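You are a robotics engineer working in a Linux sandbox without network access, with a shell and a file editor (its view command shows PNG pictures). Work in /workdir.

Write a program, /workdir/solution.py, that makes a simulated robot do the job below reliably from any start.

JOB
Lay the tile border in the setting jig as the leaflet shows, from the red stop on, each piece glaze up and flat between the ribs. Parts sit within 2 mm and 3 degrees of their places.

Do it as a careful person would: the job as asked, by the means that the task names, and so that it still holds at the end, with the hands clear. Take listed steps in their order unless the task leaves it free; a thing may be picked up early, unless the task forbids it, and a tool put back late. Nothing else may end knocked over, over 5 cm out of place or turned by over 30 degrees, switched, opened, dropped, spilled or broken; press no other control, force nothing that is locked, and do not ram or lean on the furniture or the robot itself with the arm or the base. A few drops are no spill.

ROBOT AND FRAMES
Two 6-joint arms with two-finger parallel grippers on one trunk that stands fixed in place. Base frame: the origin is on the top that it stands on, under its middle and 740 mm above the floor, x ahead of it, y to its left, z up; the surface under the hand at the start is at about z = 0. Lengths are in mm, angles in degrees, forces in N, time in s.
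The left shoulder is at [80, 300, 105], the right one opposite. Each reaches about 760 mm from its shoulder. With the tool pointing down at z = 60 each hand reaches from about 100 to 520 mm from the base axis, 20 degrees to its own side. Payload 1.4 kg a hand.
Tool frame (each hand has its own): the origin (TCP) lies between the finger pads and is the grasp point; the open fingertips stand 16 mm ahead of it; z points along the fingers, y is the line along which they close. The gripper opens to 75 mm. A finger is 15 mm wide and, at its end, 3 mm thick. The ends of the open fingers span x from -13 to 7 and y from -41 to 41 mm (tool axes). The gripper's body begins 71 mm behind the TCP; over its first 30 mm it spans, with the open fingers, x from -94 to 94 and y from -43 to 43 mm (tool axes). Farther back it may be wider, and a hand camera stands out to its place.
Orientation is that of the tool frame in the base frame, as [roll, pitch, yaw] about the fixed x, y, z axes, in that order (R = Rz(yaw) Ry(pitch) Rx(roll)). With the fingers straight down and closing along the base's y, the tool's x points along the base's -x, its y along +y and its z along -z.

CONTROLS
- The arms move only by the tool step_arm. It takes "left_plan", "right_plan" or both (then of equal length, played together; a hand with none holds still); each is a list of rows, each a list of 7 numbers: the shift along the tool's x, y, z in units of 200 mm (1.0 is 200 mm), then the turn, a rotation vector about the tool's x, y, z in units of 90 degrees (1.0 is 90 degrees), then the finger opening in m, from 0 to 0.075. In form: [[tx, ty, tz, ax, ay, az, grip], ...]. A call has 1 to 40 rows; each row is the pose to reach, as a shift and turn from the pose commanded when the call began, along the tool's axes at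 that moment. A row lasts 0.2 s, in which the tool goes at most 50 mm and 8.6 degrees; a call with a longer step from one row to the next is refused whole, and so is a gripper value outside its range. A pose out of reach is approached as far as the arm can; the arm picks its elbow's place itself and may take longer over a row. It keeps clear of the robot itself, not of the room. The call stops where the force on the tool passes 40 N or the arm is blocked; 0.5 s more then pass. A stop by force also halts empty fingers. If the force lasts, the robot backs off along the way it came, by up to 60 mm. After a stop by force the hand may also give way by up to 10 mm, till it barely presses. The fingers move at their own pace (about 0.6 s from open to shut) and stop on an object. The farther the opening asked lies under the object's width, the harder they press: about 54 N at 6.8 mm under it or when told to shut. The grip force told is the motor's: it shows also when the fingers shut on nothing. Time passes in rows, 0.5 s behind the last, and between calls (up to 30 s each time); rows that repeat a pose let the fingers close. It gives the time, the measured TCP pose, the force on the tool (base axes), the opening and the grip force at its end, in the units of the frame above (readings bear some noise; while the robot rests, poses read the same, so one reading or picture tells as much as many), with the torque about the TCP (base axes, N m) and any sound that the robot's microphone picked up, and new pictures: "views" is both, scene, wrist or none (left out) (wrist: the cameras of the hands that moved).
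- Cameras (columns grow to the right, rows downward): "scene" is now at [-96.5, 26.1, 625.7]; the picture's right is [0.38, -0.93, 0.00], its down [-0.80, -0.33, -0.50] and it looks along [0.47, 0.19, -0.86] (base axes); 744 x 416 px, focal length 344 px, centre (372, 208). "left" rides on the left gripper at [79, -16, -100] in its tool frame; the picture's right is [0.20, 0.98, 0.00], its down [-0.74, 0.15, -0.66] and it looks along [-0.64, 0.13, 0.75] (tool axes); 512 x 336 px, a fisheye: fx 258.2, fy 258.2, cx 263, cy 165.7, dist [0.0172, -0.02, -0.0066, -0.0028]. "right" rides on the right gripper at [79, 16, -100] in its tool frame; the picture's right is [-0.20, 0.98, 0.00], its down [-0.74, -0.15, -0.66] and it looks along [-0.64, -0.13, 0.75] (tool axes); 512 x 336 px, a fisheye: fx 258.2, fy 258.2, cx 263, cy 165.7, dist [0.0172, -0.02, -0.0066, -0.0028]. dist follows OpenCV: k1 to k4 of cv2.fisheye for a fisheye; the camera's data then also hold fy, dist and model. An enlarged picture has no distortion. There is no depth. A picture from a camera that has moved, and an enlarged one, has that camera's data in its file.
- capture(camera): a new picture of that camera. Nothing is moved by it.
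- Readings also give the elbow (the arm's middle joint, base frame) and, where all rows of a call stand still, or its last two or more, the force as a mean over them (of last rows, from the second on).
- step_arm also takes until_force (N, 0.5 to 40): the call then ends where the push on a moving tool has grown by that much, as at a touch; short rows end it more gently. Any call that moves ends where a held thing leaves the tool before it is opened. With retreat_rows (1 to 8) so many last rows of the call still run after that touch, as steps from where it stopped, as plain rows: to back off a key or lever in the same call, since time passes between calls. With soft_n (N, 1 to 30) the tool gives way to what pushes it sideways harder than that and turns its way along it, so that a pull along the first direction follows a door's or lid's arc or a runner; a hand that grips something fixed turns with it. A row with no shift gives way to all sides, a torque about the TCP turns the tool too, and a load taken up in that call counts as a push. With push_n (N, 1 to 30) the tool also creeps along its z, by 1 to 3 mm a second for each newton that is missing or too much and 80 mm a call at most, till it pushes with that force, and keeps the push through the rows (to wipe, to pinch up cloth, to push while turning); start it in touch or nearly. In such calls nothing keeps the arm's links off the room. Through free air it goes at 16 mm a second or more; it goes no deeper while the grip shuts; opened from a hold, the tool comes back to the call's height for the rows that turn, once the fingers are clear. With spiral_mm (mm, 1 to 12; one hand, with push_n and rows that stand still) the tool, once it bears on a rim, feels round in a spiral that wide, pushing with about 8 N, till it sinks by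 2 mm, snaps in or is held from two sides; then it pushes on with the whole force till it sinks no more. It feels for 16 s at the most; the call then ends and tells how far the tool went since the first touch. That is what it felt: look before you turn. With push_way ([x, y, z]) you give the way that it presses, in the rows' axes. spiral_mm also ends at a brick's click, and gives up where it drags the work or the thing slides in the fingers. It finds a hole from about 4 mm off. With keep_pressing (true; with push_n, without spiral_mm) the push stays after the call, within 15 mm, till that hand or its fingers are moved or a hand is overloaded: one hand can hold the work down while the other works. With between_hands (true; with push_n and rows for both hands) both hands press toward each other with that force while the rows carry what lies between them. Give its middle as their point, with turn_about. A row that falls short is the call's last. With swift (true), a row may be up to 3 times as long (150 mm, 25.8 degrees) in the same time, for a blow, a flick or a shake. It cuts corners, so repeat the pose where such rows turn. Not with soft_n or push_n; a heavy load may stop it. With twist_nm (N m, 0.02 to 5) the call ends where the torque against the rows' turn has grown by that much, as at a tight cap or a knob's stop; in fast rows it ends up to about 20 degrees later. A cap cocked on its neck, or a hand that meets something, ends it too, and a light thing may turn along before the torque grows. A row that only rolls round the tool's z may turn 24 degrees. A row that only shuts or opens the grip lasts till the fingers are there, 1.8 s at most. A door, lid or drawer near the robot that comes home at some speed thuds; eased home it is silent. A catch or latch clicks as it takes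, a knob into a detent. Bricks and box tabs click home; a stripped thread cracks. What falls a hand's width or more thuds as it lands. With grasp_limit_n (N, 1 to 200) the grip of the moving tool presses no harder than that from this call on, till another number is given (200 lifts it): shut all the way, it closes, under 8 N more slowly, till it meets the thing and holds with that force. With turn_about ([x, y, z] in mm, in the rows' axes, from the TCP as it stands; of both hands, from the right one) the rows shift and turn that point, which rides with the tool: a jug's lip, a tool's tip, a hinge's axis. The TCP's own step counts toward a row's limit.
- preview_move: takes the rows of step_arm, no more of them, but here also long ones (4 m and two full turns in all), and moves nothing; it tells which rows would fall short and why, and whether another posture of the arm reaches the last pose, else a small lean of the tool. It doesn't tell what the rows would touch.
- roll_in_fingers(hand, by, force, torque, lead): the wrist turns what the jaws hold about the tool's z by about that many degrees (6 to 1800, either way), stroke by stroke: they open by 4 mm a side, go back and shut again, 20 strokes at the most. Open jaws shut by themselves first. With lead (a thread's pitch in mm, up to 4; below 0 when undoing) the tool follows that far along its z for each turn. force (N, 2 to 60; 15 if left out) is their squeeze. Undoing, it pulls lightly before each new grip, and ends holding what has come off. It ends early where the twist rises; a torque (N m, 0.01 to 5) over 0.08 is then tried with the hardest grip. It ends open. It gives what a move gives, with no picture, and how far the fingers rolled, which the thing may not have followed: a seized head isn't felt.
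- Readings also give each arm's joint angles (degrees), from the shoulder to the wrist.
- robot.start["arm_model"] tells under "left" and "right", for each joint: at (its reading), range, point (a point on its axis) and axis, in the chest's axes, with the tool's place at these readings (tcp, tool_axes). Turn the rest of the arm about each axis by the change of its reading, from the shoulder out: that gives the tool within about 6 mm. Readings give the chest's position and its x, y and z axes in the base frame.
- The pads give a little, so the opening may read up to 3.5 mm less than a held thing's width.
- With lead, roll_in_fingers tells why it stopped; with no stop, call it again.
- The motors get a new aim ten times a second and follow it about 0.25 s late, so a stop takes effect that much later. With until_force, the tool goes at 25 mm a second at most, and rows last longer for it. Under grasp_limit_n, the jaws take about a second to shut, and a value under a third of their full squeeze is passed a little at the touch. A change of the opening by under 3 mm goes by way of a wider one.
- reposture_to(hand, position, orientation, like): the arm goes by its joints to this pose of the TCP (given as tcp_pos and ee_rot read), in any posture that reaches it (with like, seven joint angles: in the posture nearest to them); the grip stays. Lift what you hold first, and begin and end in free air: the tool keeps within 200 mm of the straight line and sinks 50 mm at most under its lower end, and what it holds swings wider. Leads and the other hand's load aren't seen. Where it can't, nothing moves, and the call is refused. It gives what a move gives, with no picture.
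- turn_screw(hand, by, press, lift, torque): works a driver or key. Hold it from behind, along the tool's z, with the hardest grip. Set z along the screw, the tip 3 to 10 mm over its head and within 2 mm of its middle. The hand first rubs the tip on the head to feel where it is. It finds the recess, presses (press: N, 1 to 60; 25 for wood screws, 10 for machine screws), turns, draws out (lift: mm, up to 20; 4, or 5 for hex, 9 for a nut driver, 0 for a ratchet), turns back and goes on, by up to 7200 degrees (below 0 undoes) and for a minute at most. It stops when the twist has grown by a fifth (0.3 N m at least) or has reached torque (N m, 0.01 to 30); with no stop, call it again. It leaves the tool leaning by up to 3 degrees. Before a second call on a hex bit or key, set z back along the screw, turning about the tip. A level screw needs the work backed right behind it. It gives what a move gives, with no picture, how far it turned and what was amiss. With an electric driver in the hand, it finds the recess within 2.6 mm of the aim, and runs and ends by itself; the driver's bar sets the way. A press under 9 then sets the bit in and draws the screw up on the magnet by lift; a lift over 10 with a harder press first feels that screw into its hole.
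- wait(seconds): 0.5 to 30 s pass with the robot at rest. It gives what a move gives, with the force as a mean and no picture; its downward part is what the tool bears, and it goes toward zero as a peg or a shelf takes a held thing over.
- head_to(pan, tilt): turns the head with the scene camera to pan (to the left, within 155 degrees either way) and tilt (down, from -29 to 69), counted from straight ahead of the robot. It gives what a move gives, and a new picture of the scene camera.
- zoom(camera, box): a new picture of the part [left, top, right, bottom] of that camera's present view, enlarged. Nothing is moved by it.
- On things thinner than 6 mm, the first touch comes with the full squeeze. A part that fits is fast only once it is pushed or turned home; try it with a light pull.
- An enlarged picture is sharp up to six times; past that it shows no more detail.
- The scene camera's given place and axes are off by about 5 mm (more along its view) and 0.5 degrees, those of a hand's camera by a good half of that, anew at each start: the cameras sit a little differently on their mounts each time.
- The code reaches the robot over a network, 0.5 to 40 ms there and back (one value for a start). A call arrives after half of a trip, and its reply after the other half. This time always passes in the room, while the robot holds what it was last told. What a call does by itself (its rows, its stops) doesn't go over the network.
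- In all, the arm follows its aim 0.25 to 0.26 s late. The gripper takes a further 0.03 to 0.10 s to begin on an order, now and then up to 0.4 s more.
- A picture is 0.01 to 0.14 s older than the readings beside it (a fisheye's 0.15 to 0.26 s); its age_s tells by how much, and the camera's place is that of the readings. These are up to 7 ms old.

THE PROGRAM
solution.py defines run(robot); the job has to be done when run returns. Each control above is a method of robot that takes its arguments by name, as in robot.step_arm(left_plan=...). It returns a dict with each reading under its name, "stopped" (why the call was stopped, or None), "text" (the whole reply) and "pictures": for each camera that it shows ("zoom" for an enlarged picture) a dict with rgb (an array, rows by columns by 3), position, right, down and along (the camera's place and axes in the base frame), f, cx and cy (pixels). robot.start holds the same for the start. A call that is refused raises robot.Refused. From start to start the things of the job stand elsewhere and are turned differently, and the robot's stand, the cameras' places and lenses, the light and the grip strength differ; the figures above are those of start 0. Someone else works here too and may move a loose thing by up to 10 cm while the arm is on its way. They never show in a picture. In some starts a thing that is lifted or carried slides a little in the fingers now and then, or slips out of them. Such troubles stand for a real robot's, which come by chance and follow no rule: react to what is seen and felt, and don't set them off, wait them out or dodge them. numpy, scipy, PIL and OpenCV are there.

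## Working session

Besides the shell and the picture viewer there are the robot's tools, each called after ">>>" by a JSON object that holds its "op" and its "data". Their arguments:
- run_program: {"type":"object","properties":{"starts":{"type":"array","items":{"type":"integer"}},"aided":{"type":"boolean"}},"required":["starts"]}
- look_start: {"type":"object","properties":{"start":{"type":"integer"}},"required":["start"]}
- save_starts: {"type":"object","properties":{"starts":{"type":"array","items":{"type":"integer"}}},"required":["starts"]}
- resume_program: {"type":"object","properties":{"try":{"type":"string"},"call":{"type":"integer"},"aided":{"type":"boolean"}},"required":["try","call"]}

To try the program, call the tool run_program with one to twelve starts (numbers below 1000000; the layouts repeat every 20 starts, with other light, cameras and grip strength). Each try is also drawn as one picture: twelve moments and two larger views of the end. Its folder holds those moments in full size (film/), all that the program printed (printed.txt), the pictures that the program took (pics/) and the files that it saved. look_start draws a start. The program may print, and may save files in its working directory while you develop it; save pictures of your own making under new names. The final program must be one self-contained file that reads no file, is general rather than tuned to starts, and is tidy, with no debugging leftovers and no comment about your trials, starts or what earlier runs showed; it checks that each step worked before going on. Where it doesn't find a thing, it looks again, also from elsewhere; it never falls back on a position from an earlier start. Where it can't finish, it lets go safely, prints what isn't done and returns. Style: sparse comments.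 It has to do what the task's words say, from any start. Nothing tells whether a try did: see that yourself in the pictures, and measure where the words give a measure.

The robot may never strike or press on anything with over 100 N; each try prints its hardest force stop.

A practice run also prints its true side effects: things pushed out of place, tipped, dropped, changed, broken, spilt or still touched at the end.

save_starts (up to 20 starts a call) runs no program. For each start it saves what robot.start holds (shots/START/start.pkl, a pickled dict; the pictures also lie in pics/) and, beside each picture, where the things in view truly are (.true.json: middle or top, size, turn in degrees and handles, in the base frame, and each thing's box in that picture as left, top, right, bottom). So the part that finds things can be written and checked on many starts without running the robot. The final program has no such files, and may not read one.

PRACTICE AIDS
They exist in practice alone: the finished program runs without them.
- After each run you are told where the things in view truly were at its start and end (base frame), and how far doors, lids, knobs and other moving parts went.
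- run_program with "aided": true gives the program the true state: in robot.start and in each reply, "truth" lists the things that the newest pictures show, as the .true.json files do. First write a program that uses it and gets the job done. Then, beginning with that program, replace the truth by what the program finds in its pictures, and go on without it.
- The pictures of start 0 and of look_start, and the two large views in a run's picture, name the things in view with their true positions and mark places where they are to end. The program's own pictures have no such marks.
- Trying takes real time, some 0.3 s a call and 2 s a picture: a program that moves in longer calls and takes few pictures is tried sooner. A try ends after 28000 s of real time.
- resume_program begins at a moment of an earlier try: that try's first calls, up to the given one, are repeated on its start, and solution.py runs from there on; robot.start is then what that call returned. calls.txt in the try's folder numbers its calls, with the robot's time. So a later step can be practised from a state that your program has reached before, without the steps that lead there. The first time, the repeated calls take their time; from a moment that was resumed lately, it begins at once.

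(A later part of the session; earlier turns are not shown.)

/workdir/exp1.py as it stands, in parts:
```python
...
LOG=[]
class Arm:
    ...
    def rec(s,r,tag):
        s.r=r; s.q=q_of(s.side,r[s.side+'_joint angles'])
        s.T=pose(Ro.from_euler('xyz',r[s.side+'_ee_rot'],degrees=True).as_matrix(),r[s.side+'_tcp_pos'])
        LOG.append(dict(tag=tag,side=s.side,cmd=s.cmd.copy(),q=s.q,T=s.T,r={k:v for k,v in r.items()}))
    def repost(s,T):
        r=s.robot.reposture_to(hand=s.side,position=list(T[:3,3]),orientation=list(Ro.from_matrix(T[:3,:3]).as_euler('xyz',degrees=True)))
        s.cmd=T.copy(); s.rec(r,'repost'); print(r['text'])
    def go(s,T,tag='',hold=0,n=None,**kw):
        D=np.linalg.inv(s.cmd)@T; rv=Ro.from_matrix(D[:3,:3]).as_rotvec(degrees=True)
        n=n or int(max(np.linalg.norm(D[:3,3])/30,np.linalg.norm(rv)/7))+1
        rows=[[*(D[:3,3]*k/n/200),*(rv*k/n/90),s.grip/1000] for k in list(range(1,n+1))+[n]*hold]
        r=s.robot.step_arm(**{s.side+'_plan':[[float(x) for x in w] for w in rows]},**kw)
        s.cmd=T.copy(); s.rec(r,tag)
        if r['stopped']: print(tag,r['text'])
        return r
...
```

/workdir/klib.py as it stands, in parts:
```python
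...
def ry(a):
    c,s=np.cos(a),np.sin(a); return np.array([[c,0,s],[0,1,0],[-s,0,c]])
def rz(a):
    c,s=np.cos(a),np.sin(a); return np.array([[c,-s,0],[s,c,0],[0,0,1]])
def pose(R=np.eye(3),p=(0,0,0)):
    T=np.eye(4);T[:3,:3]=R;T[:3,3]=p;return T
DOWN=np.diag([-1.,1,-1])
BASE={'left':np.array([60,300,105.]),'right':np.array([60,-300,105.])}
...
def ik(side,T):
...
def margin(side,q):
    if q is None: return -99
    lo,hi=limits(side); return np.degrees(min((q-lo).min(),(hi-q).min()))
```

```bash
cd /workdir; ls . runs/004_start0; python3 -c "
from klib import *
import pickle,glob
np.set_printoptions(precision=2,suppress=True,linewidth=170)
L=pickle.load(open(glob.glob('runs/004_start0/**/exp1.pkl',recursive=True)[0],'rb'))
for i,l in enumerate(L):
    if i%2 and 3<i<97: continue
    qc=ik('left',l['cmd'])
    print(l['tag'],l['r']['t'],l['cmd'][:3,3],l['T'][:3,3]-l['cmd'][:3,3],np.degrees(l['q']-qc),l['r']['left_ft_force'])
"
```

```text
.:
exp1.py
kin.py
kin0.py
klib.py
pics
runs
shots
solution.py
start0
v

runs/004_start0:
calls.txt
exp1.pkl
film
film.png
pics
printed.txt
solution.py
repost 1.1 [330. 300. 100.] [ 1.4 -1.2  0.2] [-0.2   0.22 -0.31 -0.01  0.    0.2 ] [1.9, -0.6, 0.8]
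wait 3.6 [330. 300. 100.] [ 1.2 -1.2  0.1] [-0.2   0.22 -0.31 -0.01 -0.1   0.2 ] [1.1, 0.9, 1.1]
wait 6.1 [330. 300. 100.] [ 1.1 -1.2  0.1] [-0.2   0.22 -0.31 -0.01 -0.1   0.2 ] [0.7, -0.2, 0.4]
ax0 6.8 [331.5 300.  100. ] [-0.3 -0.9  0. ] [-0.1  -0.    0.07 -0.07 -0.1   0.2 ] [-0.8, -0.4, -0.4]
ax0 7.5 [333. 300. 100.] [-0.7 -0.8  0.1] [-0.1  -0.23  0.25 -0.13 -0.1   0.2 ] [-1.7, -0.4, -1.0]
ax0 9.0 [336. 300. 100.] [-0.5 -1.5  0.3] [-0.2  -0.28  0.23 -0.15 -0.1   0.2 ] [-2.9, -0.3, -1.8]
ax0 10.5 [339. 300. 100.] [-0.8 -0.8  0.4] [-0.1  -0.33  0.21 -0.08 -0.1   0.2 ] [-0.8, -0.3, -0.2]
ax0 11.9 [342. 300. 100.] [-0.6 -0.9  0.7] [-0.1  -0.28  0.2  -0.12 -0.1   0.2 ] [-0.9, 0.1, 0.3]
ax0 13.4 [339. 300. 100.] [-0.2 -0.5 -0.4] [-0.    0.07  0.01  0.02  0.    0.1 ] [0.4, -0.5, 1.2]
ax0 14.8 [336. 300. 100.] [ 0.6 -0.4  0.4] [-0.1   0.12 -0.27  0.15  0.    0.1 ] [1.9, -0.6, -0.3]
ax0 16.3 [333. 300. 100.] [ 0.6 -0.3 -0.2] [-0.    0.27 -0.25  0.07  0.    0.  ] [1.0, 0.4, 0.3]
ax0 17.8 [330. 300. 100.] [ 0.9 -0.4  0.1] [-0.    0.32 -0.31  0.09  0.    0.  ] [1.7, -1.9, 0.8]
ax0 19.2 [327. 300. 100.] [-0.2  0.  -1.3] [-0.    0.27  0.03 -0.    0.    0.  ] [-1.7, 0.5, -2.0]
ax0 20.7 [324. 300. 100.] [-0.1 -0.5 -1.2] [-0.1   0.12  0.09 -0.1   0.    0.  ] [0.4, 0.0, 0.2]
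ax0 22.2 [321. 300. 100.] [ 0.6 -0.6 -0.5] [-0.1   0.17 -0.05 -0.01  0.    0.  ] [1.0, -0.4, 0.2]
ax0 23.6 [318. 300. 100.] [ 0.8 -0.7 -0.8] [-0.1   0.31 -0.09 -0.03  0.    0.  ] [1.8, -0.4, 0.0]
ax0 25.1 [321. 300. 100.] [-0.8 -0.5  0.5] [-0.   -0.33  0.25 -0.11  0.    0.  ] [-0.9, -0.3, -0.1]
ax0 26.6 [324. 300. 100.] [-0.5 -0.4 -0.3] [-0.1  -0.18  0.29 -0.2   0.    0.1 ] [-2.2, 0.2, -0.3]
ax0 28.0 [327. 300. 100.] [-1.5 -0.8 -0.1] [-0.1  -0.43  0.53 -0.2   0.    0.  ] [-0.6, 0.6, 0.3]
ax0 29.5 [330. 300. 100.] [-1.  -0.2 -0.2] [-0.   -0.38  0.49 -0.31  0.    0.  ] [-0.6, -0.4, -0.1]
ax1 30.9 [330. 303. 100.] [-0.5 -1.2 -0.5] [-0.15 -0.28  0.39 -0.31  0.    0.25] [-0.8, 0.0, -0.2]
ax1 32.4 [330. 306. 100.] [-0.8 -0.7 -0.6] [-0.09 -0.29  0.4  -0.31  0.    0.19] [-1.0, 1.5, -0.7]
ax1 33.9 [330. 309. 100.] [-0.7 -0.6 -0.6] [-0.14 -0.31  0.42 -0.32  0.    0.24] [-1.1, -0.6, -0.1]
ax1 35.3 [330. 312. 100.] [-0.8 -0.9 -0.5] [-0.09 -0.33  0.45 -0.32  0.    0.29] [-1.7, -0.5, -0.1]
ax1 36.8 [330. 309. 100.] [-0.5  0.  -0.5] [ 0.06 -0.21  0.32 -0.32  0.   -0.06] [-0.8, -0.4, -0.7]
ax1 38.3 [330. 306. 100.] [-0.2  0.2 -0.8] [ 0.11 -0.19  0.3  -0.31  0.   -0.11] [-0.7, -0.3, -1.2]
ax1 39.7 [330. 303. 100.] [0.5 0.4 0.1] [ 0.05 -0.18  0.09 -0.21  0.   -0.05] [0.1, 1.3, 1.1]
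ax1 41.2 [330. 300. 100.] [ 0.4  0.3 -0.4] [ 0.1  -0.08  0.09 -0.11  0.   -0.1 ] [-0.3, 0.8, 0.1]
ax1 42.6 [330. 297. 100.] [ 0.6  0.3 -0.2] [ 0.05  0.02  0.09 -0.11 -0.1  -0.15] [0.7, -0.5, 0.3]
ax1 44.1 [330. 294. 100.] [ 0.5 -0.4 -0.2] [-0.01  0.01  0.1  -0.11 -0.1   0.01] [0.9, 0.0, -0.4]
ax1 45.6 [330. 291. 100.] [ 0.2  0.3 -0.3] [ 0.14 -0.01  0.12 -0.12 -0.1  -0.14] [0.4, 0.7, -0.6]
ax1 47.0 [330. 288. 100.] [ 0.1  0.2 -0.1] [ 0.09 -0.03  0.15 -0.12 -0.1  -0.19] [0.2, -0.1, 0.7]
ax1 48.5 [330. 291. 100.] [ 0.1 -1.3 -0.1] [-0.16 -0.11  0.12 -0.12 -0.1   0.26] [1.0, -0.2, 0.8]
ax1 50.0 [330. 294. 100.] [ 0.9 -0.1 -0.6] [-0.01  0.01  0.1  -0.31 -0.1   0.11] [-0.2, 0.1, -0.2]
ax1 51.4 [330. 297. 100.] [ 0.7 -0.3 -0.4] [-0.05  0.02  0.09 -0.21  0.    0.15] [1.6, -0.4, 0.7]
ax1 52.9 [330. 300. 100.] [ 0.6 -1.  -0.4] [-0.2   0.02  0.09 -0.21  0.    0.2 ] [0.1, -0.4, 0.9]
ax2 54.4 [330. 300. 103.] [-0.9 -1.2 -1.9] [-0.2   0.08  0.4  -0.29  0.    0.3 ] [0.1, 0.2, -0.8]
ax2 55.8 [330. 300. 106.] [-0.4 -0.8 -1.8] [-0.1   0.14  0.32 -0.26  0.    0.2 ] [-0.1, -1.1, -0.5]
ax2 57.3 [330. 300. 109.] [-0.9 -1.4 -1.9] [-0.2   0.08  0.35 -0.24  0.    0.2 ] [-2.0, 0.4, -1.9]
ax2 58.7 [330. 300. 112.] [-0.4 -1.1 -1.4] [-0.2   0.12  0.29 -0.21  0.    0.2 ] [0.7, 0.0, -0.1]
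ax2 60.2 [330. 300. 109.] [-0.5 -0.7 -0.3] [-0.1   0.08  0.05  0.06  0.    0.1 ] [0.5, -0.7, 0.8]
ax2 61.7 [330. 300. 106.] [-0.4 -0.4 -0.3] [-0.    0.04  0.12 -0.06  0.    0.1 ] [1.3, -0.5, 1.4]
ax2 63.1 [330. 300. 103.] [ 0.2 -0.5  1.3] [-0.1  -0.12 -0.2   0.21  0.    0.1 ] [2.9, -0.2, 1.4]
ax2 64.6 [330. 300. 100.] [ 0.3 -1.2  0.7] [-0.2  -0.08 -0.01 -0.01  0.    0.1 ] [1.9, 0.5, 1.3]
ax2 66.0 [330. 300.  97.] [ 0.2 -0.6  1.3] [-0.1  -0.15 -0.11  0.06  0.    0.1 ] [-0.7, 0.3, 0.8]
ax2 67.5 [330. 300.  94.] [-0.5 -0.9  0.9] [-0.2  -0.22 -0.01  0.03  0.    0.1 ] [-2.5, -0.7, -0.8]
ax2 69.1 [330. 300.  91.] [0.3 0.  1.5] [-0.   -0.21 -0.2   0.11  0.    0.  ] [0.9, 0.0, 0.4]
ax2 70.5 [330. 300.  88.] [-0.5 -0.6  0.9] [-0.1  -0.2   0.02  0.08  0.    0.1 ] [0.0, 0.0, 0.2]
ax2 72.0 [330. 300.  91.] [-0.8 -0.1 -0.5] [-0.   -0.11  0.3  -0.09  0.    0.  ] [-0.4, -0.1, -1.5]
ax2 73.5 [330. 300.  94.] [ 0.1  0.2 -0.9] [-0.   -0.02  0.29 -0.27  0.    0.  ] [-0.7, -0.5, 0.0]
ax2 74.9 [330. 300.  97.] [-0.3  0.1 -0.9] [ 0.1   0.05  0.19 -0.14  0.   -0.1 ] [-1.8, -0.3, -0.2]
ax2 75.6 [330.  300.   98.5] [-0.7 -0.3 -1.9] [-0.    0.09  0.39 -0.28  0.    0.  ] [-0.6, -0.6, -0.3]
ax2 76.4 [330. 300. 100.] [-0.8  0.6 -2. ] [ 0.1   0.02  0.39 -0.21  0.   -0.1 ] [-2.5, -0.1, -1.4]
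wait 81.9 [330. 300. 100.] [-0.6  0.2 -1.8] [-0.    0.02  0.39 -0.31  0.   -0.1 ] [-0.2, 0.6, -0.8]
wait 87.4 [330. 300. 100.] [-0.5  0.2 -1.7] [-0.    0.02  0.39 -0.31  0.   -0.1 ] [-0.5, -0.3, -0.9]
```

```bash
cd /workdir; sed -n '1,/^def run/p' exp1.py | head -n -1 | sed "s/; print(r\['text'\])$//" > elib.py; cat > exp2.py <<'E'
def run(robot):
    jig=[t for t in robot.start['truth'] if 'jig' in t['name']][0]
    J=pose(rz(np.radians(jig['yaw'])),[*jig['centre'][:2],0])
    a=Arm(robot,'left')
    T=pose(DOWN,robot.start['left_tcp_pos']); a.repost(T)
    for x,z,fl,tilt in ((0,110,0,0),(-60,60,0,0),(60,60,0,0),(100,110,0,20),(0,110,1,0),(-100,60,1,0),(-100,45,1,0)):
        T=J@pose(rz(np.pi*fl)@ry(-np.radians(tilt))@DOWN,(x,0,z))
        if margin('left',ik('left',T))<1: print('skip',x,z,fl); continue
        if abs(np.degrees(ik('left',T)-a.q)[5])>60: a.repost(T)
        a.go(T,'view',views='wrist',hold=2)
        for box in ([0,0,512,336],[135,20,391,188]):
            z=robot.zoom(camera='left',box=box); a.rec(dict(a.r,pictures=z['pictures']),'zoom'); print(z['text'], {k:(v.shape if k=='rgb' else v) for k,v in z['pictures']['zoom'].items() if k in('rgb','f','cx','cy','along')})
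    pickle.dump(LOG,open('exp.pkl','wb'))
E
cat klib.py elib.py exp2.py > solution.py
```

```text
(no output)
```

>>> {"op": "run_program", "data": {"starts": [0], "aided": true}}

```text
start 0: the program ran to its end; ended at 16 s after 23 calls; force stops 0; side effects: none; picture: runs/005_start0/film.png
truly, at the start (base frame, mm): setting jig middle [270.0, 210.0, 16.0], turned -90.0 degrees; blue narrow tile middle [176.0, 543.0, 10.0], turned 31.0 degrees; white square tile middle [271.0, 617.0, 10.0], turned -117.0 degrees; orange narrow tile middle [371.0, -56.0, 10.0], turned -89.0 degrees; green square tile middle [179.0, 635.0, 10.0], turned 26.0 degrees; orange narrow tile middle [366.0, 526.0, 10.0], turned -92.0 degrees; white square tile middle [171.0, -54.0, 10.0], turned -94.0 degrees; blue narrow tile middle [301.0, -54.0, 10.0], turned -87.0 degrees; green square tile middle [271.0, 531.0, 10.0], turned -91.0 degrees; black pencil liner middle [269.0, -131.0, 15.0], turned -1.0 degrees; black pencil liner middle [268.0, -185.0, 15.0], turned -1.0 degrees; tile border leaflet middle [590.0, 255.0, 133.0], turned -91.0 degrees; red t-shirt middle [570.0, -181.0, 34.0]; grey trim tray middle [270.0, -119.0, 7.0], turned -91.0 degrees; white narrow tile middle [237.0, -58.0, 10.0], turned -1.0 degrees; grey tile tray middle [271.0, 581.0, 7.0], turned -90.0 degrees
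truly, at the end (base frame, mm): setting jig middle [270.0, 210.0, 16.0], turned -90.0 degrees; white square tile middle [271.0, 617.0, 10.0], turned -117.0 degrees; orange narrow tile middle [371.0, -56.0, 10.0], turned -89.0 degrees; orange narrow tile middle [366.0, 526.0, 10.0], turned -92.0 degrees; white square tile middle [171.0, -54.0, 10.0], turned -94.0 degrees; blue narrow tile middle [301.0, -54.0, 10.0], turned -87.0 degrees; green square tile middle [271.0, 531.0, 10.0], turned -91.0 degrees; black pencil liner middle [269.0, -131.0, 15.0], turned -1.0 degrees; black pencil liner middle [268.0, -185.0, 15.0], turned -1.0 degrees; red t-shirt middle [570.0, -181.0, 34.0]; grey trim tray middle [270.0, -119.0, 7.0], turned -91.0 degrees; grey tile tray middle [271.0, 581.0, 7.0], turned -90.0 degrees; white narrow tile middle [237.0, -58.0, 10.0], turned -1.0 degrees; tile border leaflet middle [590.0, 255.0, 133.0], turned -91.0 degrees; grey square tile middle [366.0, 626.0, 10.0], turned -93.0 degrees; yellow t-shirt middle [560.0, 601.0, 34.0]
0.46 times; it has an f, cx and cy of its own {'along': array([ 0.141 , -0.6445, -0.7514]), 'f': 119.3, 'cx': 255.8, 'cy': 255.8, 'rgb': (512, 512, 3)}
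1.61 times; it has an f, cx and cy of its own {'along': array([ 0.141 , -0.6445, -0.7514]), 'f': 416.8, 'cx': 255.8, 'cy': 382.0, 'rgb': (512, 512, 3)}
0.46 times; it has an f, cx and cy of its own {'along': array([ 0.1385, -0.6403, -0.7555]), 'f': 119.3, 'cx': 255.8, 'cy': 255.8, 'rgb': (512, 512, 3)}
1.61 times; it has an f, cx and cy of its own {'along': array([ 0.1385, -0.6403, -0.7555]), 'f': 416.8, 'cx': 255.8, 'cy': 382.0, 'rgb': (512, 512, 3)}
0.46 times; it has an f, cx and cy of its own {'along': array([ 0.1323, -0.6453, -0.7524]), 'f': 119.3, 'cx': 255.8, 'cy': 255.8, 'rgb': (512, 512, 3)}
1.61 times; it has an f, cx and cy of its own {'along': array([ 0.1324, -0.6453, -0.7524]), 'f': 416.8, 'cx': 255.8, 'cy': 382.0, 'rgb': (512, 512, 3)}
0.46 times; it has an f, cx and cy of its own {'along': array([ 0.1306, -0.8578, -0.4971]), 'f': 119.3, 'cx': 255.8, 'cy': 255.8, 'rgb': (512, 512, 3)}
1.61 times; it has an f, cx and cy of its own {'along': array([ 0.1306, -0.8578, -0.4971]), 'f': 416.8, 'cx': 255.8, 'cy': 382.0, 'rgb': (512, 512, 3)}
0.46 times; it has an f, cx and cy of its own {'along': array([-0.1315,  0.6418, -0.7555]), 'f': 119.3, 'cx': 255.8, 'cy': 255.8, 'rgb': (512, 512, 3)}
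1.61 times; it has an f, cx and cy of its own {'along': array([-0.1315,  0.6418, -0.7555]), 'f': 416.8, 'cx': 255.8, 'cy': 382.0, 'rgb': (512, 512, 3)}
0.46 times; it has an f, cx and cy of its own {'along': array([-0.1332,  0.6435, -0.7538]), 'f': 119.3, 'cx': 255.8, 'cy': 255.8, 'rgb': (512, 512, 3)}
1.61 times; it has an f, cx and cy of its own {'along': array([-0.1332,  0.6435, -0.7538]), 'f': 416.8, 'cx': 255.8, 'cy': 382.0, 'rgb': (512, 512, 3)}
0.46 times; it has an f, cx and cy of its own {'along': array([-0.1291,  0.6445, -0.7537]), 'f': 119.3, 'cx': 255.8, 'cy': 255.8, 'rgb': (512, 512, 3)}
1.61 times; it has an f, cx and cy of its own {'along': array([-0.1291,  0.6445, -0.7537]), 'f': 416.8, 'cx': 255.8, 'cy': 382.0, 'rgb': (512, 512, 3)}
```

```bash
cd /workdir; cat > mont.py <<'E'
import sys
from PIL import Image
def mont(files,cols,out,scale=1):
    ims=[Image.open(f) if isinstance(f,str) else Image.fromarray(f) for f in files]
    ims=[i.resize((int(i.width*scale),int(i.height*scale)),Image.LANCZOS) if scale!=1 else i for i in ims]
    w=max(i.width for i in ims);h=max(i.height for i in ims)
    W=Image.new('RGB',(w*cols,h*((len(ims)+cols-1)//cols)))
    for k,i in enumerate(ims): W.paste(i,((k%cols)*w,(k//cols)*h))
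    W.save(out)
if __name__=='__main__': mont(sys.argv[4:],int(sys.argv[2]),sys.argv[1],float(sys.argv[3]))
E
ls runs/005_start0/pics/*.png | tr '\n' ' '; P=runs/005_start0/pics; F=($(ls $P/*.png | tail -n +4)); python3 mont.py v/a.png 3 1 ${F[@]:0:3} ${F[@]:18:3}
```

```text
runs/005_start0/pics/000_left.png runs/005_start0/pics/000_right.png runs/005_start0/pics/000_scene.png runs/005_start0/pics/002_left.png runs/005_start0/pics/003_zoom.png runs/005_start0/pics/004_zoom.png runs/005_start0/pics/005_left.png runs/005_start0/pics/007_zoom.png runs/005_start0/pics/008_zoom.png runs/005_start0/pics/009_left.png runs/005_start0/pics/010_zoom.png runs/005_start0/pics/011_zoom.png runs/005_start0/pics/012_left.png runs/005_start0/pics/013_zoom.png runs/005_start0/pics/014_zoom.png runs/005_start0/pics/017_left.png runs/005_start0/pics/018_zoom.png runs/005_start0/pics/019_zoom.png runs/005_start0/pics/020_left.png runs/005_start0/pics/021_zoom.png runs/005_start0/pics/022_zoom.png runs/005_start0/pics/023_left.png runs/005_start0/pics/024_zoom.png runs/005_start0/pics/025_zoom.png 
```

View /workdir/v/a.png

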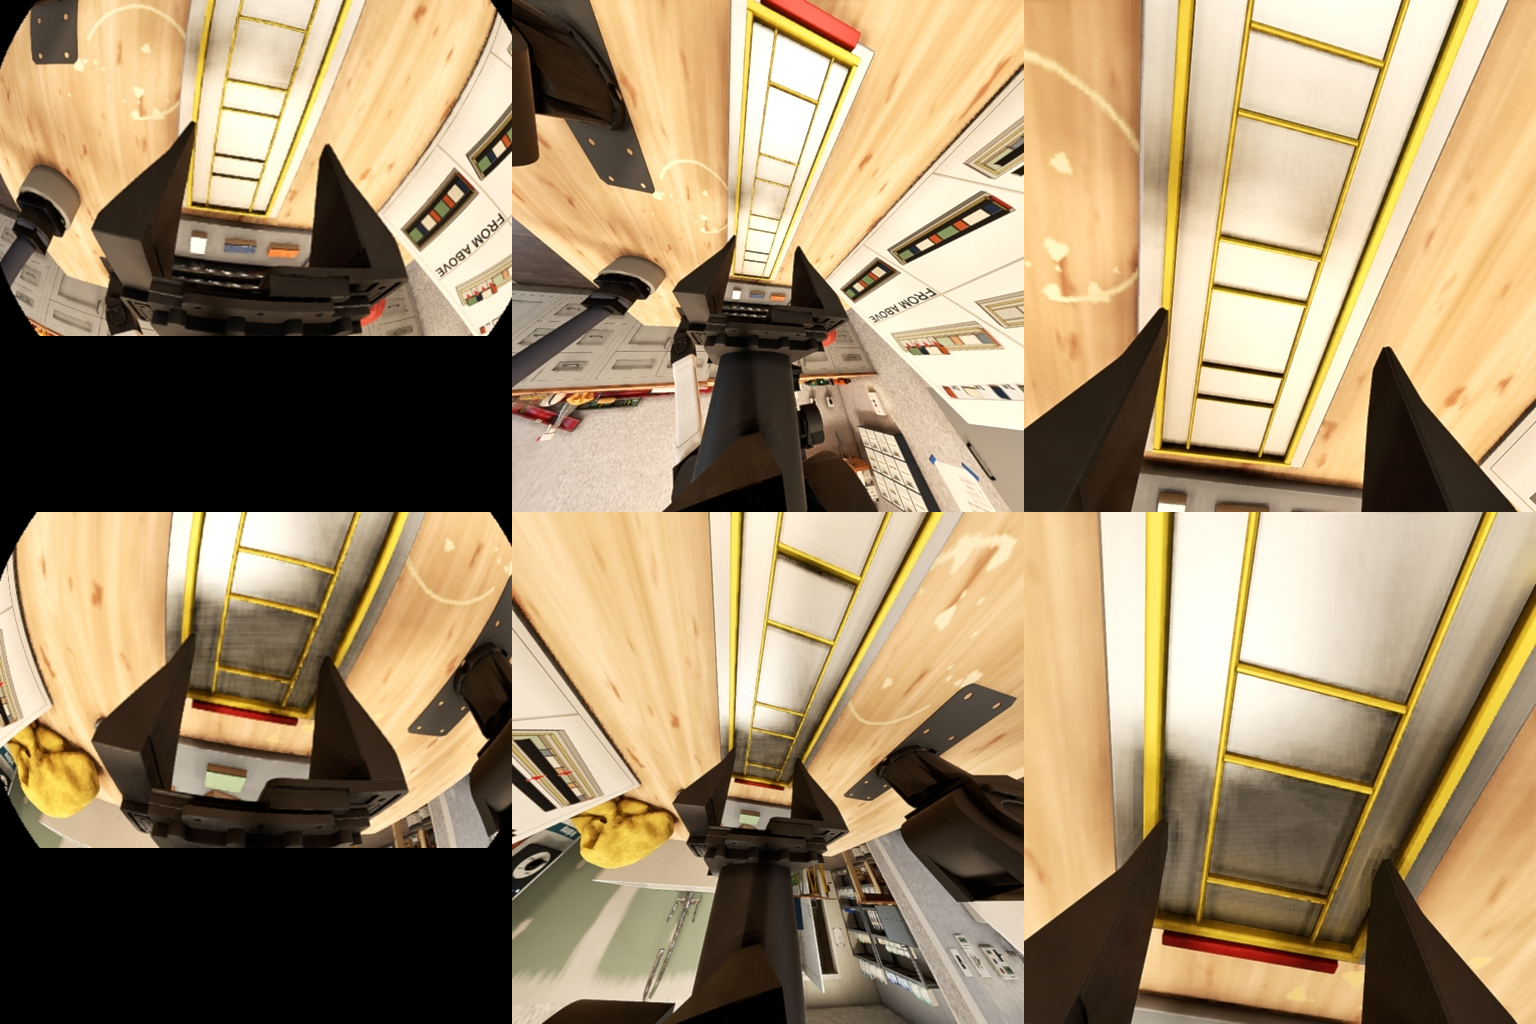

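```bash
cd /workdir; cat > dev.py <<'E'
import numpy as np, cv2, json, pickle, glob
from PIL import Image
from klib import *
from mont import mont
np.set_printoptions(precision=2,suppress=True,linewidth=170)
def loadpic(f):
    p=json.load(open(f.replace('.png','.json'))); p={k:(np.array(v) if isinstance(v,list) else v) for k,v in p.items()}
    p['rgb']=np.array(Image.open(f).convert('RGB')); return p
def camT(p):
    R=np.array([p['right'],p['down'],p['along']]).T; u,_,v=np.linalg.svd(R); return pose(u@v,p['position'])
def proj(p,X,C=None):
    C=camT(p) if C is None else C
    d=(np.asarray(X,float)-C[:3,3])@C[:3,:3]
    return d[...,:2]/d[...,2:]*p['f']+[p['cx'],p['cy']]
def rectify(p,J,z,xr,yr,res,C=None):
    xs=np.arange(xr[0],xr[1],res);ys=np.arange(yr[1],yr[0],-res)
    X=np.stack([*np.meshgrid(xs,ys),np.full((len(ys),len(xs)),z)],-1)@J[:3,:3].T+J[:3,3]
    uv=(proj(p,X,C)-0.5).astype(np.float32)
    return cv2.remap(p['rgb'],uv[...,0],uv[...,1],cv2.INTER_CUBIC)
E
python3 -c "
from dev import *
p=loadpic('runs/003_start8/pics/008_zoom.png')
J=pose(rz(np.radians(105)),(381,171,0))
im=rectify(p,J,22,(-185,185),(-75,75),0.25)
Image.fromarray(im).save('v/a.png')
f=im.astype(float); y=np.minimum(f[...,0],f[...,1])-f[...,2]
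from scipy.signal import find_peaks
for prof,o,s in ((y[270:330].mean(0),-185,.25),(y[:,600:900].mean(1),75,-.25)):
    k,pr=find_peaks(prof,prominence=25,width=1); print((pr['left_ips']+pr['right_ips'])/2*s+o, pr['widths']*.25)
"

```

```text
[-152.53 -124.4   -72.96  -46.48    5.05   31.42   83.01  109.45  163.18] [4.43 2.13 1.99 2.13 2.1  2.19 2.25 2.26 4.98]
[ 52.47  33.62 -17.49 -40.62] [5.12 2.47 2.96 4.88]
```

View /workdir/v/a.png

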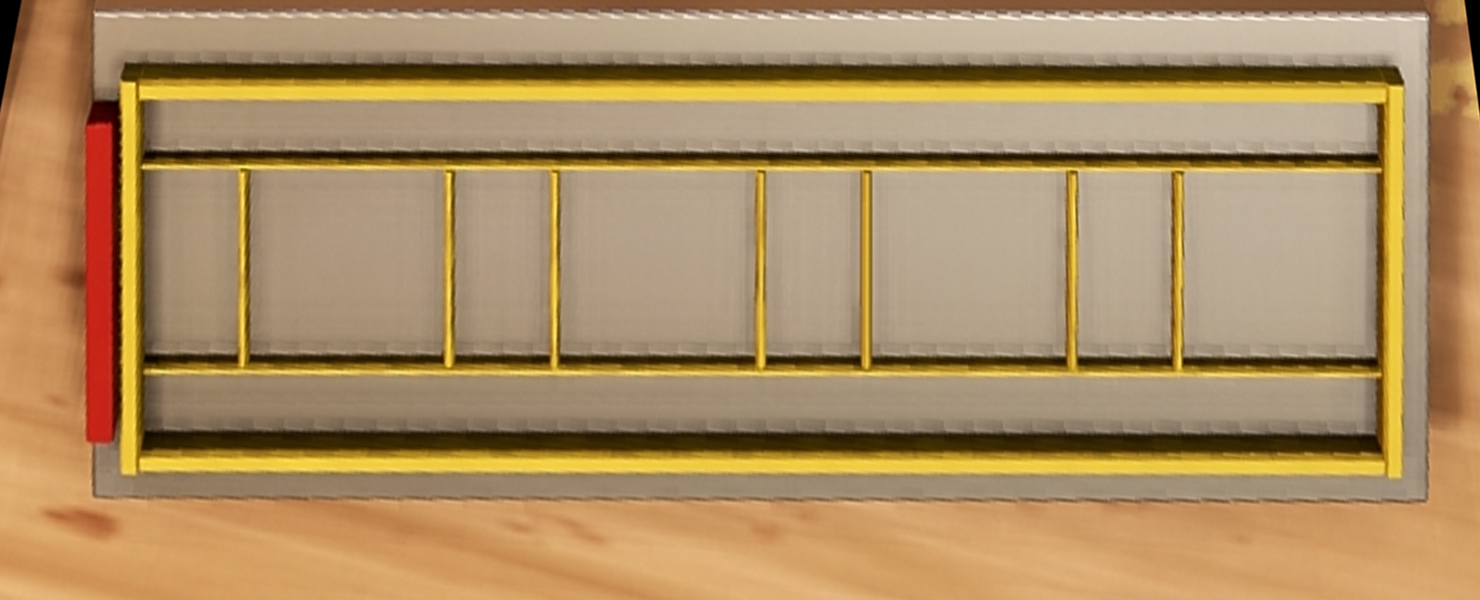

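```bash
cd /workdir; cat >> elib.py <<'E'
def look(a,X,half):
    "zoom about a base-frame point, half-size in tan units"
    C=a.T@CAM[a.side]; d=(np.array(X)-C[:3,3])@C[:3,:3]; u=d[:2]/d[2]
    def fe(u):
        r=np.linalg.norm(u);t=np.arctan(r);return u/max(r,1e-9)*t*(1+.0172*t**2-.02*t**4-.0066*t**6-.0028*t**8)*258.2+[263,165.7]
    c=fe(u);h=half*258
    z=a.robot.zoom(camera=a.side,box=[float(x) for x in (max(0,c[0]-h),max(0,c[1]-h),min(512,c[0]+h),min(336,c[1]+h))]); a.rec(dict(a.r,pictures=z['pictures']),'zoom')
    return z['pictures']['zoom']
CAM={}
def setcam(robot):
    s=robot.start
    for side in BASE:
        p=s['pictures'][side];T=pose(Ro.from_euler('xyz',s[side+'_ee_rot'],degrees=True).as_matrix(),s[side+'_tcp_pos'])
        CAM[side]=np.linalg.inv(T)@pose(np.array([p['right'],p['down'],p['along']]).T,p['position'])
E
cat > exp3.py <<'E'
def run(robot):
    setcam(robot)
    tr=robot.start['truth']
    jig=[t for t in tr if 'jig' in t['name']][0]
    J=pose(rz(np.radians(jig['yaw'])),[*jig['centre'][:2],0])
    a=Arm(robot,'left')
    a.repost(pose(DOWN,(330,300,110)))
    a.repost(J@pose(rz(np.pi)@DOWN,(-120,0,100)))
    a.go(J@pose(rz(np.pi)@DOWN,(-135,0,60)),hold=2)
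    look(a,(J@[-150,-25,20,1])[:3],.2);look(a,(J@[-150,25,20,1])[:3],.2);look(a,(J@[-80,25,20,1])[:3],.15)
    a.go(J@pose(rz(np.pi)@DOWN,(-120,0,100)))
    a.go(J@pose(rz(np.pi/2)@DOWN,(-120,0,100)))
    a.go(J@pose(rz(np.pi/2)@DOWN,(-140,0,60)),hold=2)
    look(a,(J@[-150,0,20,1])[:3],.3);look(a,(J@[-140,35,20,1])[:3],.15);look(a,(J@[-140,-35,20,1])[:3],.2)
    a.go(J@pose(rz(np.pi/2)@DOWN,(-120,0,100)))
    a.go(pose(DOWN,(271,531,90)),hold=2); look(a,(271,531,10),.5)
    a.go(pose(DOWN,(271,531,50)),hold=2); look(a,(271,531,10),.3)
    b=Arm(robot,'right')
    b.repost(pose(DOWN,(400,-297,120)))
    b.go(pose(DOWN,(420,-150,80)),hold=2); look(b,(420,-150,10),.4)
    b.go(pose(DOWN,(270,-130,70)),hold=2); look(b,(270,-130,10),.6)
    b.go(pose(DOWN,(110,-150,70)),hold=2); look(b,(115,-150,10),.3)
    b.go(pose(DOWN,(290,-54,60)),hold=2); look(b,(301,-54,10),.3)
    pickle.dump(LOG,open('exp.pkl','wb'))
E
cat klib.py elib.py exp3.py > solution.py
```

```text
(no output)
```

>>> {"op": "run_program", "data": {"starts": [0], "aided": true}}

```text
start 0: the program ran to its end; ended at 23 s after 26 calls; force stops 0; side effects: none; picture: runs/006_start0/film.png
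truly, at the start (base frame, mm): setting jig middle [270.0, 210.0, 16.0], turned -90.0 degrees; blue narrow tile middle [176.0, 543.0, 10.0], turned 31.0 degrees; white square tile middle [271.0, 617.0, 10.0], turned -117.0 degrees; orange narrow tile middle [371.0, -56.0, 10.0], turned -89.0 degrees; green square tile middle [179.0, 635.0, 10.0], turned 26.0 degrees; orange narrow tile middle [366.0, 526.0, 10.0], turned -92.0 degrees; white square tile middle [171.0, -54.0, 10.0], turned -94.0 degrees; blue narrow tile middle [301.0, -54.0, 10.0], turned -87.0 degrees; green square tile middle [271.0, 531.0, 10.0], turned -91.0 degrees; black pencil liner middle [269.0, -131.0, 15.0], turned -1.0 degrees; black pencil liner middle [268.0, -185.0, 15.0], turned -1.0 degrees; tile border leaflet middle [590.0, 255.0, 133.0], turned -91.0 degrees; red t-shirt middle [570.0, -181.0, 34.0]; grey trim tray middle [270.0, -119.0, 7.0], turned -91.0 degrees; white narrow tile middle [237.0, -58.0, 10.0], turned -1.0 degrees; grey tile tray middle [271.0, 581.0, 7.0], turned -90.0 degrees
truly, at the end (base frame, mm): setting jig middle [270.0, 210.0, 16.0], turned -90.0 degrees; blue narrow tile middle [176.0, 543.0, 10.0], turned 31.0 degrees; white square tile middle [271.0, 617.0, 10.0], turned -117.0 degrees; orange narrow tile middle [371.0, -56.0, 10.0], turned -89.0 degrees; green square tile middle [179.0, 635.0, 10.0], turned 26.0 degrees; orange narrow tile middle [366.0, 526.0, 10.0], turned -92.0 degrees; white square tile middle [171.0, -54.0, 10.0], turned -94.0 degrees; blue narrow tile middle [301.0, -54.0, 10.0], turned -87.0 degrees; green square tile middle [271.0, 531.0, 10.0], turned -91.0 degrees; black pencil liner middle [269.0, -131.0, 15.0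], turned -1.0 degrees; black pencil liner middle [268.0, -185.0, 15.0], turned -1.0 degrees; grey tile tray middle [271.0, 581.0, 7.0], turned -90.0 degrees; white narrow tile middle [237.0, -58.0, 10.0], turned -1.0 degrees; grey trim tray middle [270.0, -119.0, 7.0], turned -91.0 degrees; grey square tile middle [366.0, 626.0, 10.0], turned -93.0 degrees; yellow t-shirt middle [560.0, 601.0, 34.0]
```

```bash
cd /workdir; python3 mont.py v/a.png 4 0.85 runs/006_start0/pics/*zoom.png
```

```text
(no output)
```

View /workdir/v/a.png

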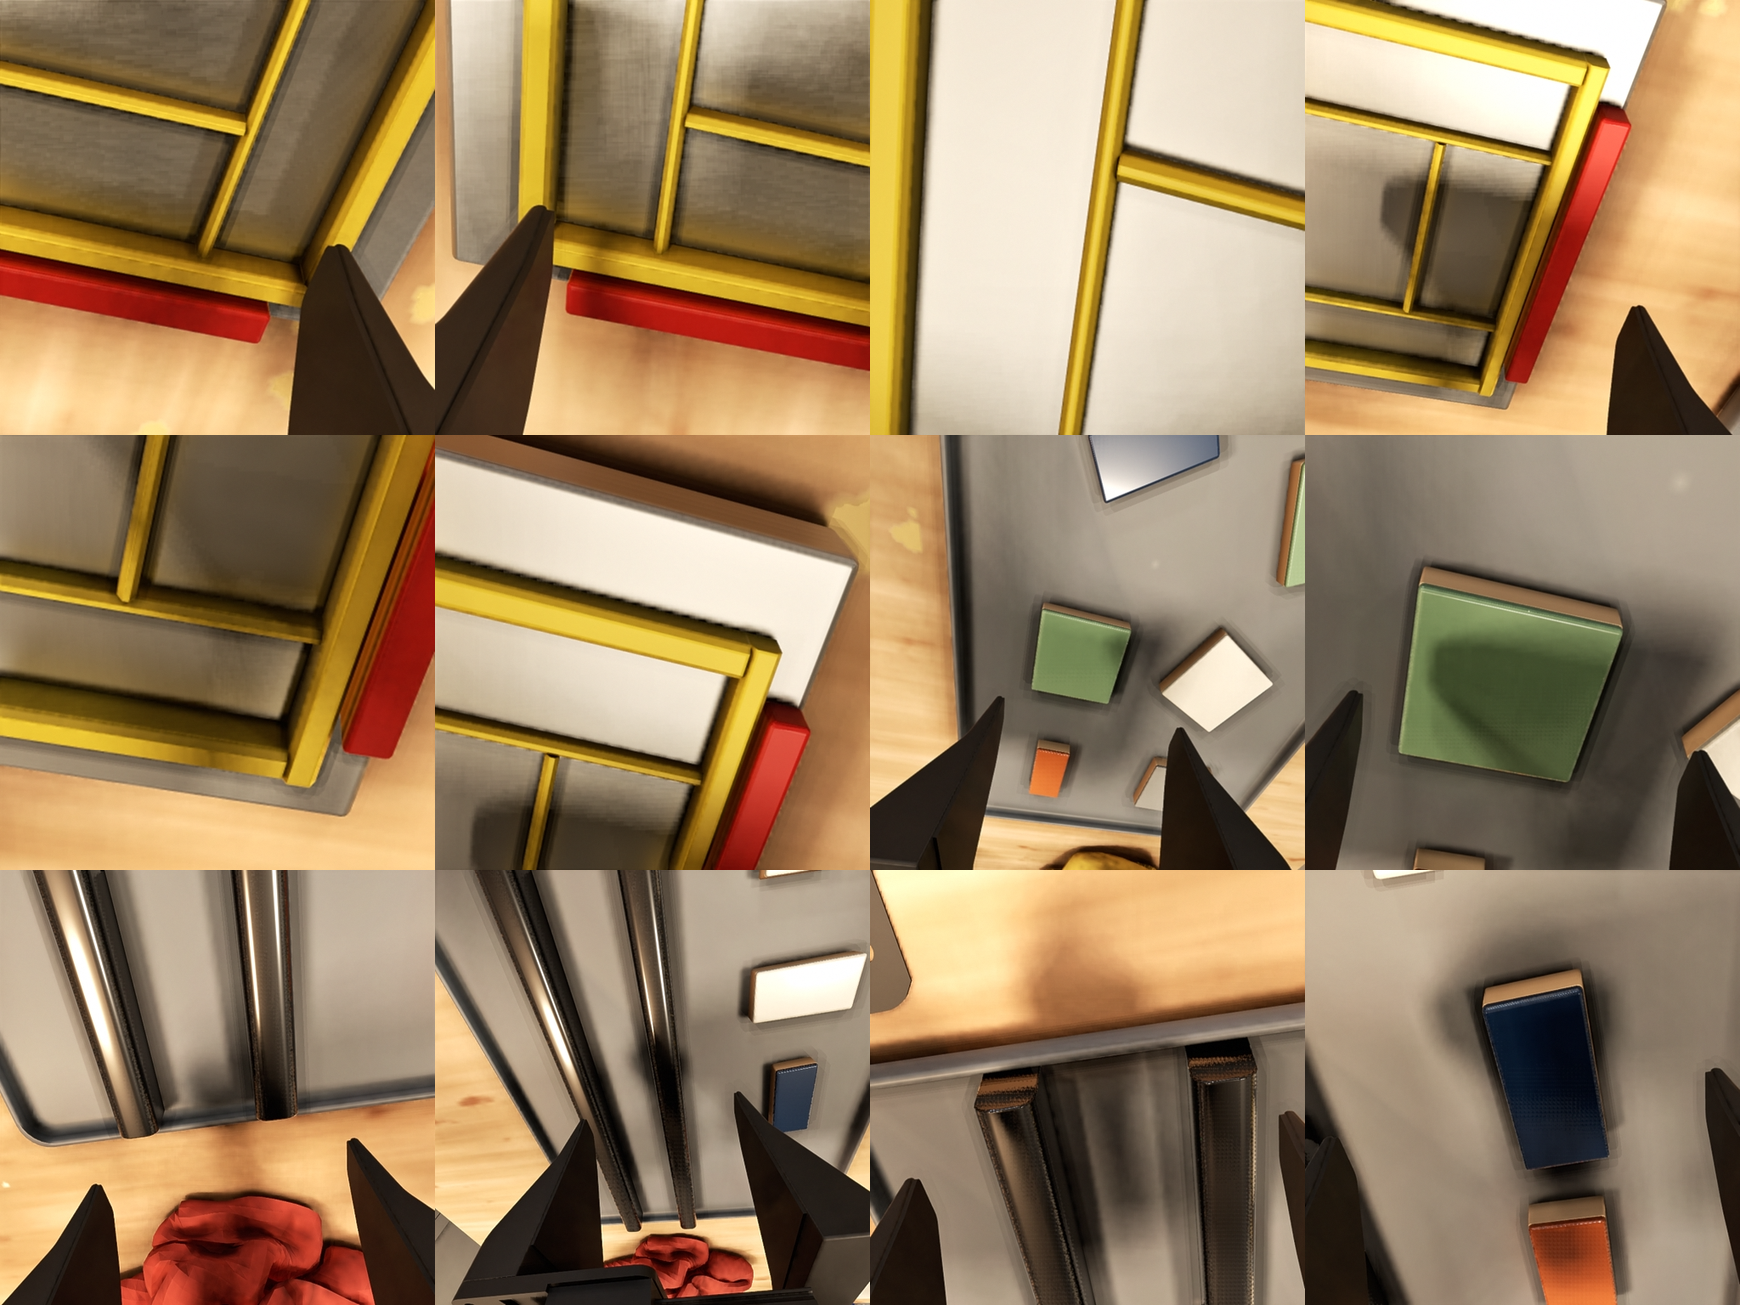

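```bash
cd /workdir; cat > vis0.py <<'E'
from dev import *
from scipy.optimize import least_squares
def expm(v): return pose(Ro.from_rotvec(v[3:]).as_matrix(),v[:3])
def logm(T): return np.r_[T[:3,3],Ro.from_matrix(T[:3,:3]).as_rotvec()]
inv=np.linalg.inv
def app(T,X): return X@T[:3,:3].T+T[:3,3]
def pix(p,Xc): return Xc[...,:2]/np.maximum(Xc[...,2:],1)*p['f']+[p['cx'],p['cy']]
G0=dict(gap=3.5,gapy=3.5,w=1.,he=2.5,hr=4.,fx=160.,fy=48.5,fh=7.,ftx=3.,fty=3.)
def bars(G):
    "(axis, lo, hi, section)"
    W=np.array([23,48]*4)+G['gap']; xs=np.cumsum(W)[:-1]-W.sum()/2
    rib=np.array([[-G['w'],0],[-G['w'],G['he']],[0,G['hr']],[G['w'],G['he']],[G['w'],0]])
    B=[(1,-21,21,rib+[x,0]) for x in xs]+[(0,-151,151,rib+[s*(24+G['gapy']/2),0]) for s in(-1,1)]
    for s in (-1,1):
        for ax,o,t,l in((1,G['fx'],G['ftx'],42),(0,G['fy'],G['fty'],152)):
            B.append((ax,-l,l,np.array([[o,0],[o,G['fh']],[o-t,G['fh']],[o-t-2,G['fh']-3],[o-t-2,0]])*[s,1]))
    return B
def jig_edges(G,eye,step=6,keys=None):
    X=[];D=[];N=[];K=[]
    for b,(ax,lo,hi,sec) in enumerate(bars(G)):
        ang=np.arctan2(sec[:,0]-eye[1-ax],eye[2]-sec[:,1])
        for sg,k in((-1,ang.argmin()),(1,ang.argmax())):
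            if keys is not None: k=keys.get((b,sg))
            if k is None or sec[k,1]==0 or (b>8 and k>2): continue
            t=np.linspace(lo,hi,int((hi-lo)/step)+1); P=np.zeros((len(t),3));P[:,ax]=t;P[:,1-ax]=sec[k,0];P[:,2]=sec[k,1]
            X.append(P);D.append(np.tile(np.eye(3)[ax],(len(t),1)));N.append(np.tile(np.eye(3)[1-ax]*sg,(len(t),1)));K+=[(b,sg,k)]*len(t)
    return np.vstack(X),np.vstack(D),np.vstack(N),K
def yellow(rgb):
    f=rgb.astype(np.float32); return f[...,1]-f[...,2]-0.6*np.maximum(f[...,0]-f[...,1],0)
def profiles(img,p,T,X,D,N,reach,run=2.0,ns=41):
    u=pix(p,app(T,X)); t=pix(p,app(T,X+D*.1))-u; t*=10
    n=np.stack([-t[:,1],t[:,0]],1);n/=np.linalg.norm(n,axis=1)[:,None]+1e-9
    n*=np.sign(((pix(p,app(T,X+N*.1))-u)*n).sum(1))[:,None]
    s=np.arange(-reach,reach+.01,.5);a=np.linspace(-run,run,7)
    g=(u[:,None,None]+a[None,:,None,None]*t[:,None,None]+s[None,None,:,None]*n[:,None,None]-.5).astype(np.float32)
    h,w=img.shape[:2]; ok=((g>=0)&(g<=[w-1,h-1])).all((1,2,3))&(app(T,X)[:,2]>30)
    v=cv2.remap(img,g[...,0].reshape(-1,len(s)),g[...,1].reshape(-1,len(s)),cv2.INTER_LINEAR).reshape(len(X),7,len(s),-1).mean(1)
    return u,n,s,v,ok
def measure(p,T,G,reach):
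    X,D,N,K=jig_edges(G,inv(T)[:3,3])
    u,n,s,v,ok=profiles(yellow(p['rgb']),p,T,X,D,N,reach+2)
    g=(v[:,:-4,0]-v[:,4:,0]); s=s[2:-2]; k=np.clip((g*np.exp(-.5*(s/reach)**2)).argmax(1),1,len(s)-2); i=np.arange(len(k))
    a,b,c=g[i,k-1],g[i,k],g[i,k+1]; d=s[k]+.5*np.clip((a-c)/(2*(a-2*b+c)-1e-6),-1,1)
    ok&=(b>25)
    return X,K,u+n*d[:,None],n,ok
def fit(p,T,G,reaches):
    for reach in reaches:
        X,K,m,n,ok=measure(p,T,G,reach)
        f=lambda v:((pix(p,app(T@expm(v*[1,1,1,.01,.01,.01]),X[ok]))-m[ok])*n[ok]).sum(1)
        r=least_squares(lambda v:np.r_[f(v),v*.02],np.zeros(6),loss='cauchy',f_scale=max(.4,reach/6));T=T@expm(r.x*[1,1,1,.01,.01,.01])
    return T,np.median(abs(f(r.x))),ok.sum()
def anneal(p,T,G,sig=(10,10,6,.05,.05,.05),rng=np.random.default_rng(0)):
    y=yellow(p['rgb']); k=int(p['f']/22)|1; top=cv2.morphologyEx(y,cv2.MORPH_TOPHAT,np.ones((k,k)))
    dist=cv2.distanceTransform((top<35).astype(np.uint8),cv2.DIST_L2,3)/p['f']*150
    X=jig_edges(G,inv(T)[:3,3],9)[0]; u=pix(p,app(T,X)); X=X[((u>20)&(u<490)).all(1)]
    c=app(T,X).mean(0); Xc=app(T,X); piv=np.array([0,0,120.])
    V=rng.normal(size=(3000,6))*sig
    for it in range(10):
        R=Ro.from_rotvec(V[:,3:]).as_matrix(); u=pix(p,np.einsum('nij,mj->nmi',R,Xc-piv)+piv+V[:,None,:3])
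        ins=((u>0)&(u<511)).all(2); u=np.clip(u,0,511).astype(int); cap=6*.8**it
        sc=np.where(ins,np.minimum(dist[u[...,1],u[...,0]],cap),cap*.7).mean(1); o=np.argsort(sc)[:60]
        best=V[o[0]]; V=np.repeat(V[o],25,0); V[1:]+=rng.normal(size=(len(V)-1,6))*sig*.3*.75**it
    return pose(p=piv)@expm(best)@pose(p=-piv)@T
def draw(p,T,X):
    im=p['rgb'].copy()
    for u in pix(p,app(T,X)):
        if abs(u).max()<2000: cv2.circle(im,tuple(((u-.5)*16).astype(int)),18,(255,0,255),-1,cv2.LINE_AA,4)
    return im
if __name__=='__main__':
    J=pose(rz(np.radians(-90)),(270,210,20)); ims=[];out=[]
    for run in ('005','006'):
      for l in pickle.load(open(f'runs/{run}_start0/exp.pkl','rb')):
        if l['tag']!='zoom': continue
        p=l['r']['pictures']['zoom']
        if p['f']<200 or l['T'][1,3]>450 or l['side']=='right': continue
        T0=inv(camT(p))@J
        if run=='005': T=anneal(p,T0,G0); E=T@inv(T0)
        else: T=anneal(p,E@T0,G0,(3,3,2,.015,.015,.015))
        T,e,n=fit(p,T,G0,[6,4,3,3])
        Tt=J@inv(T)@inv(camT(p))@l['T']; 
        print(round(e,2),n,Tt[:3,3]-l['T'][:3,3],np.degrees(Ro.from_matrix(Tt[:3,:3]@l['T'][:3,:3].T).as_rotvec()),np.degrees(l['q']))
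        ims.append(draw(p,T,jig_edges(G0,inv(T)[:3,3])[0]));out.append((p,T))
    mont(ims,5,'v/a.png',.65);pickle.dump(out,open('jigfits.pkl','wb'))
E
time python3 vis0.py
```

```text
0.17 241 [-4.18  4.33  4.17] [-0.25 -3.66  1.24] [-32.4  -4.9  22.6 -18.    0.  -57.3]
0.31 176 [-2.35  4.98  4.51] [ 0.24 -3.58  0.99] [-19.7  -8.9  37.6 -28.7   0.2 -70.1]
0.37 151 [-2.9   3.2   3.33] [-0.41 -3.56  1.19] [-42.8   4.8  24.6 -29.4  -0.2 -47.2]
0.23 127 [-2.77  6.1   2.55] [-0.83 -1.92  1.12] [-40.   -3.   20.5 -29.9 -15.1 -48.2]
0.16 226 [ 2.58 -4.87  4.04] [ 0.58 -0.72  1.01] [-12.4 -12.1  28.9 -16.6  -0.2 102.1]
0.25 118 [ 1.39 -2.35  3.73] [ 1.16 -0.35  0.97] [ 14.7 -10.2  38.6 -28.5   0.1  75.3]
0.31 111 [ 0.89 -1.88  3.78] [ 1.16 -0.42  1.08] [ 14.7  -9.4  41.2 -32.    0.1  75.3]
nan 0 [-0.03 -4.06 13.84] [ 1.47 -1.84  1.06] [ 22.6  -7.8  36.  -28.4   0.3  67.4]
0.11 15 [-0.41 -5.22  9.44] [ 1.45 -1.    1.36] [ 22.6  -7.8  36.  -28.4   0.3  67.4]
0.01 9 [-1.57 -0.5   7.57] [-0.95 -2.44  0.86] [ 22.6  -7.8  36.  -28.4   0.3  67.4]
0.13 41 [-6.95  1.53  6.26] [ 1.51 -0.95  1.27] [ 11.1  -1.2  30.4 -29.5  -0.1 -10.9]
0.06 10 [-14.24   5.47   6.99] [-3.66 -1.67  1.03] [ 11.1  -1.2  30.4 -29.5  -0.1 -10.9]
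0.04 13 [-7.51  1.86  6.31] [ 1.21 -1.87  1.1 ] [ 11.1  -1.2  30.4 -29.5  -0.1 -10.9]
numpy/_core/fromnumeric.py:3860: RuntimeWarning: Mean of empty slice.
  return _methods._mean(a, axis=axis, dtype=dtype,
numpy/_core/_methods.py:144: RuntimeWarning: invalid value encountered in scalar divide
  ret = ret.dtype.type(ret / rcount)

real	0m14.688s
user	0m11.402s
sys	0m0.811s
```

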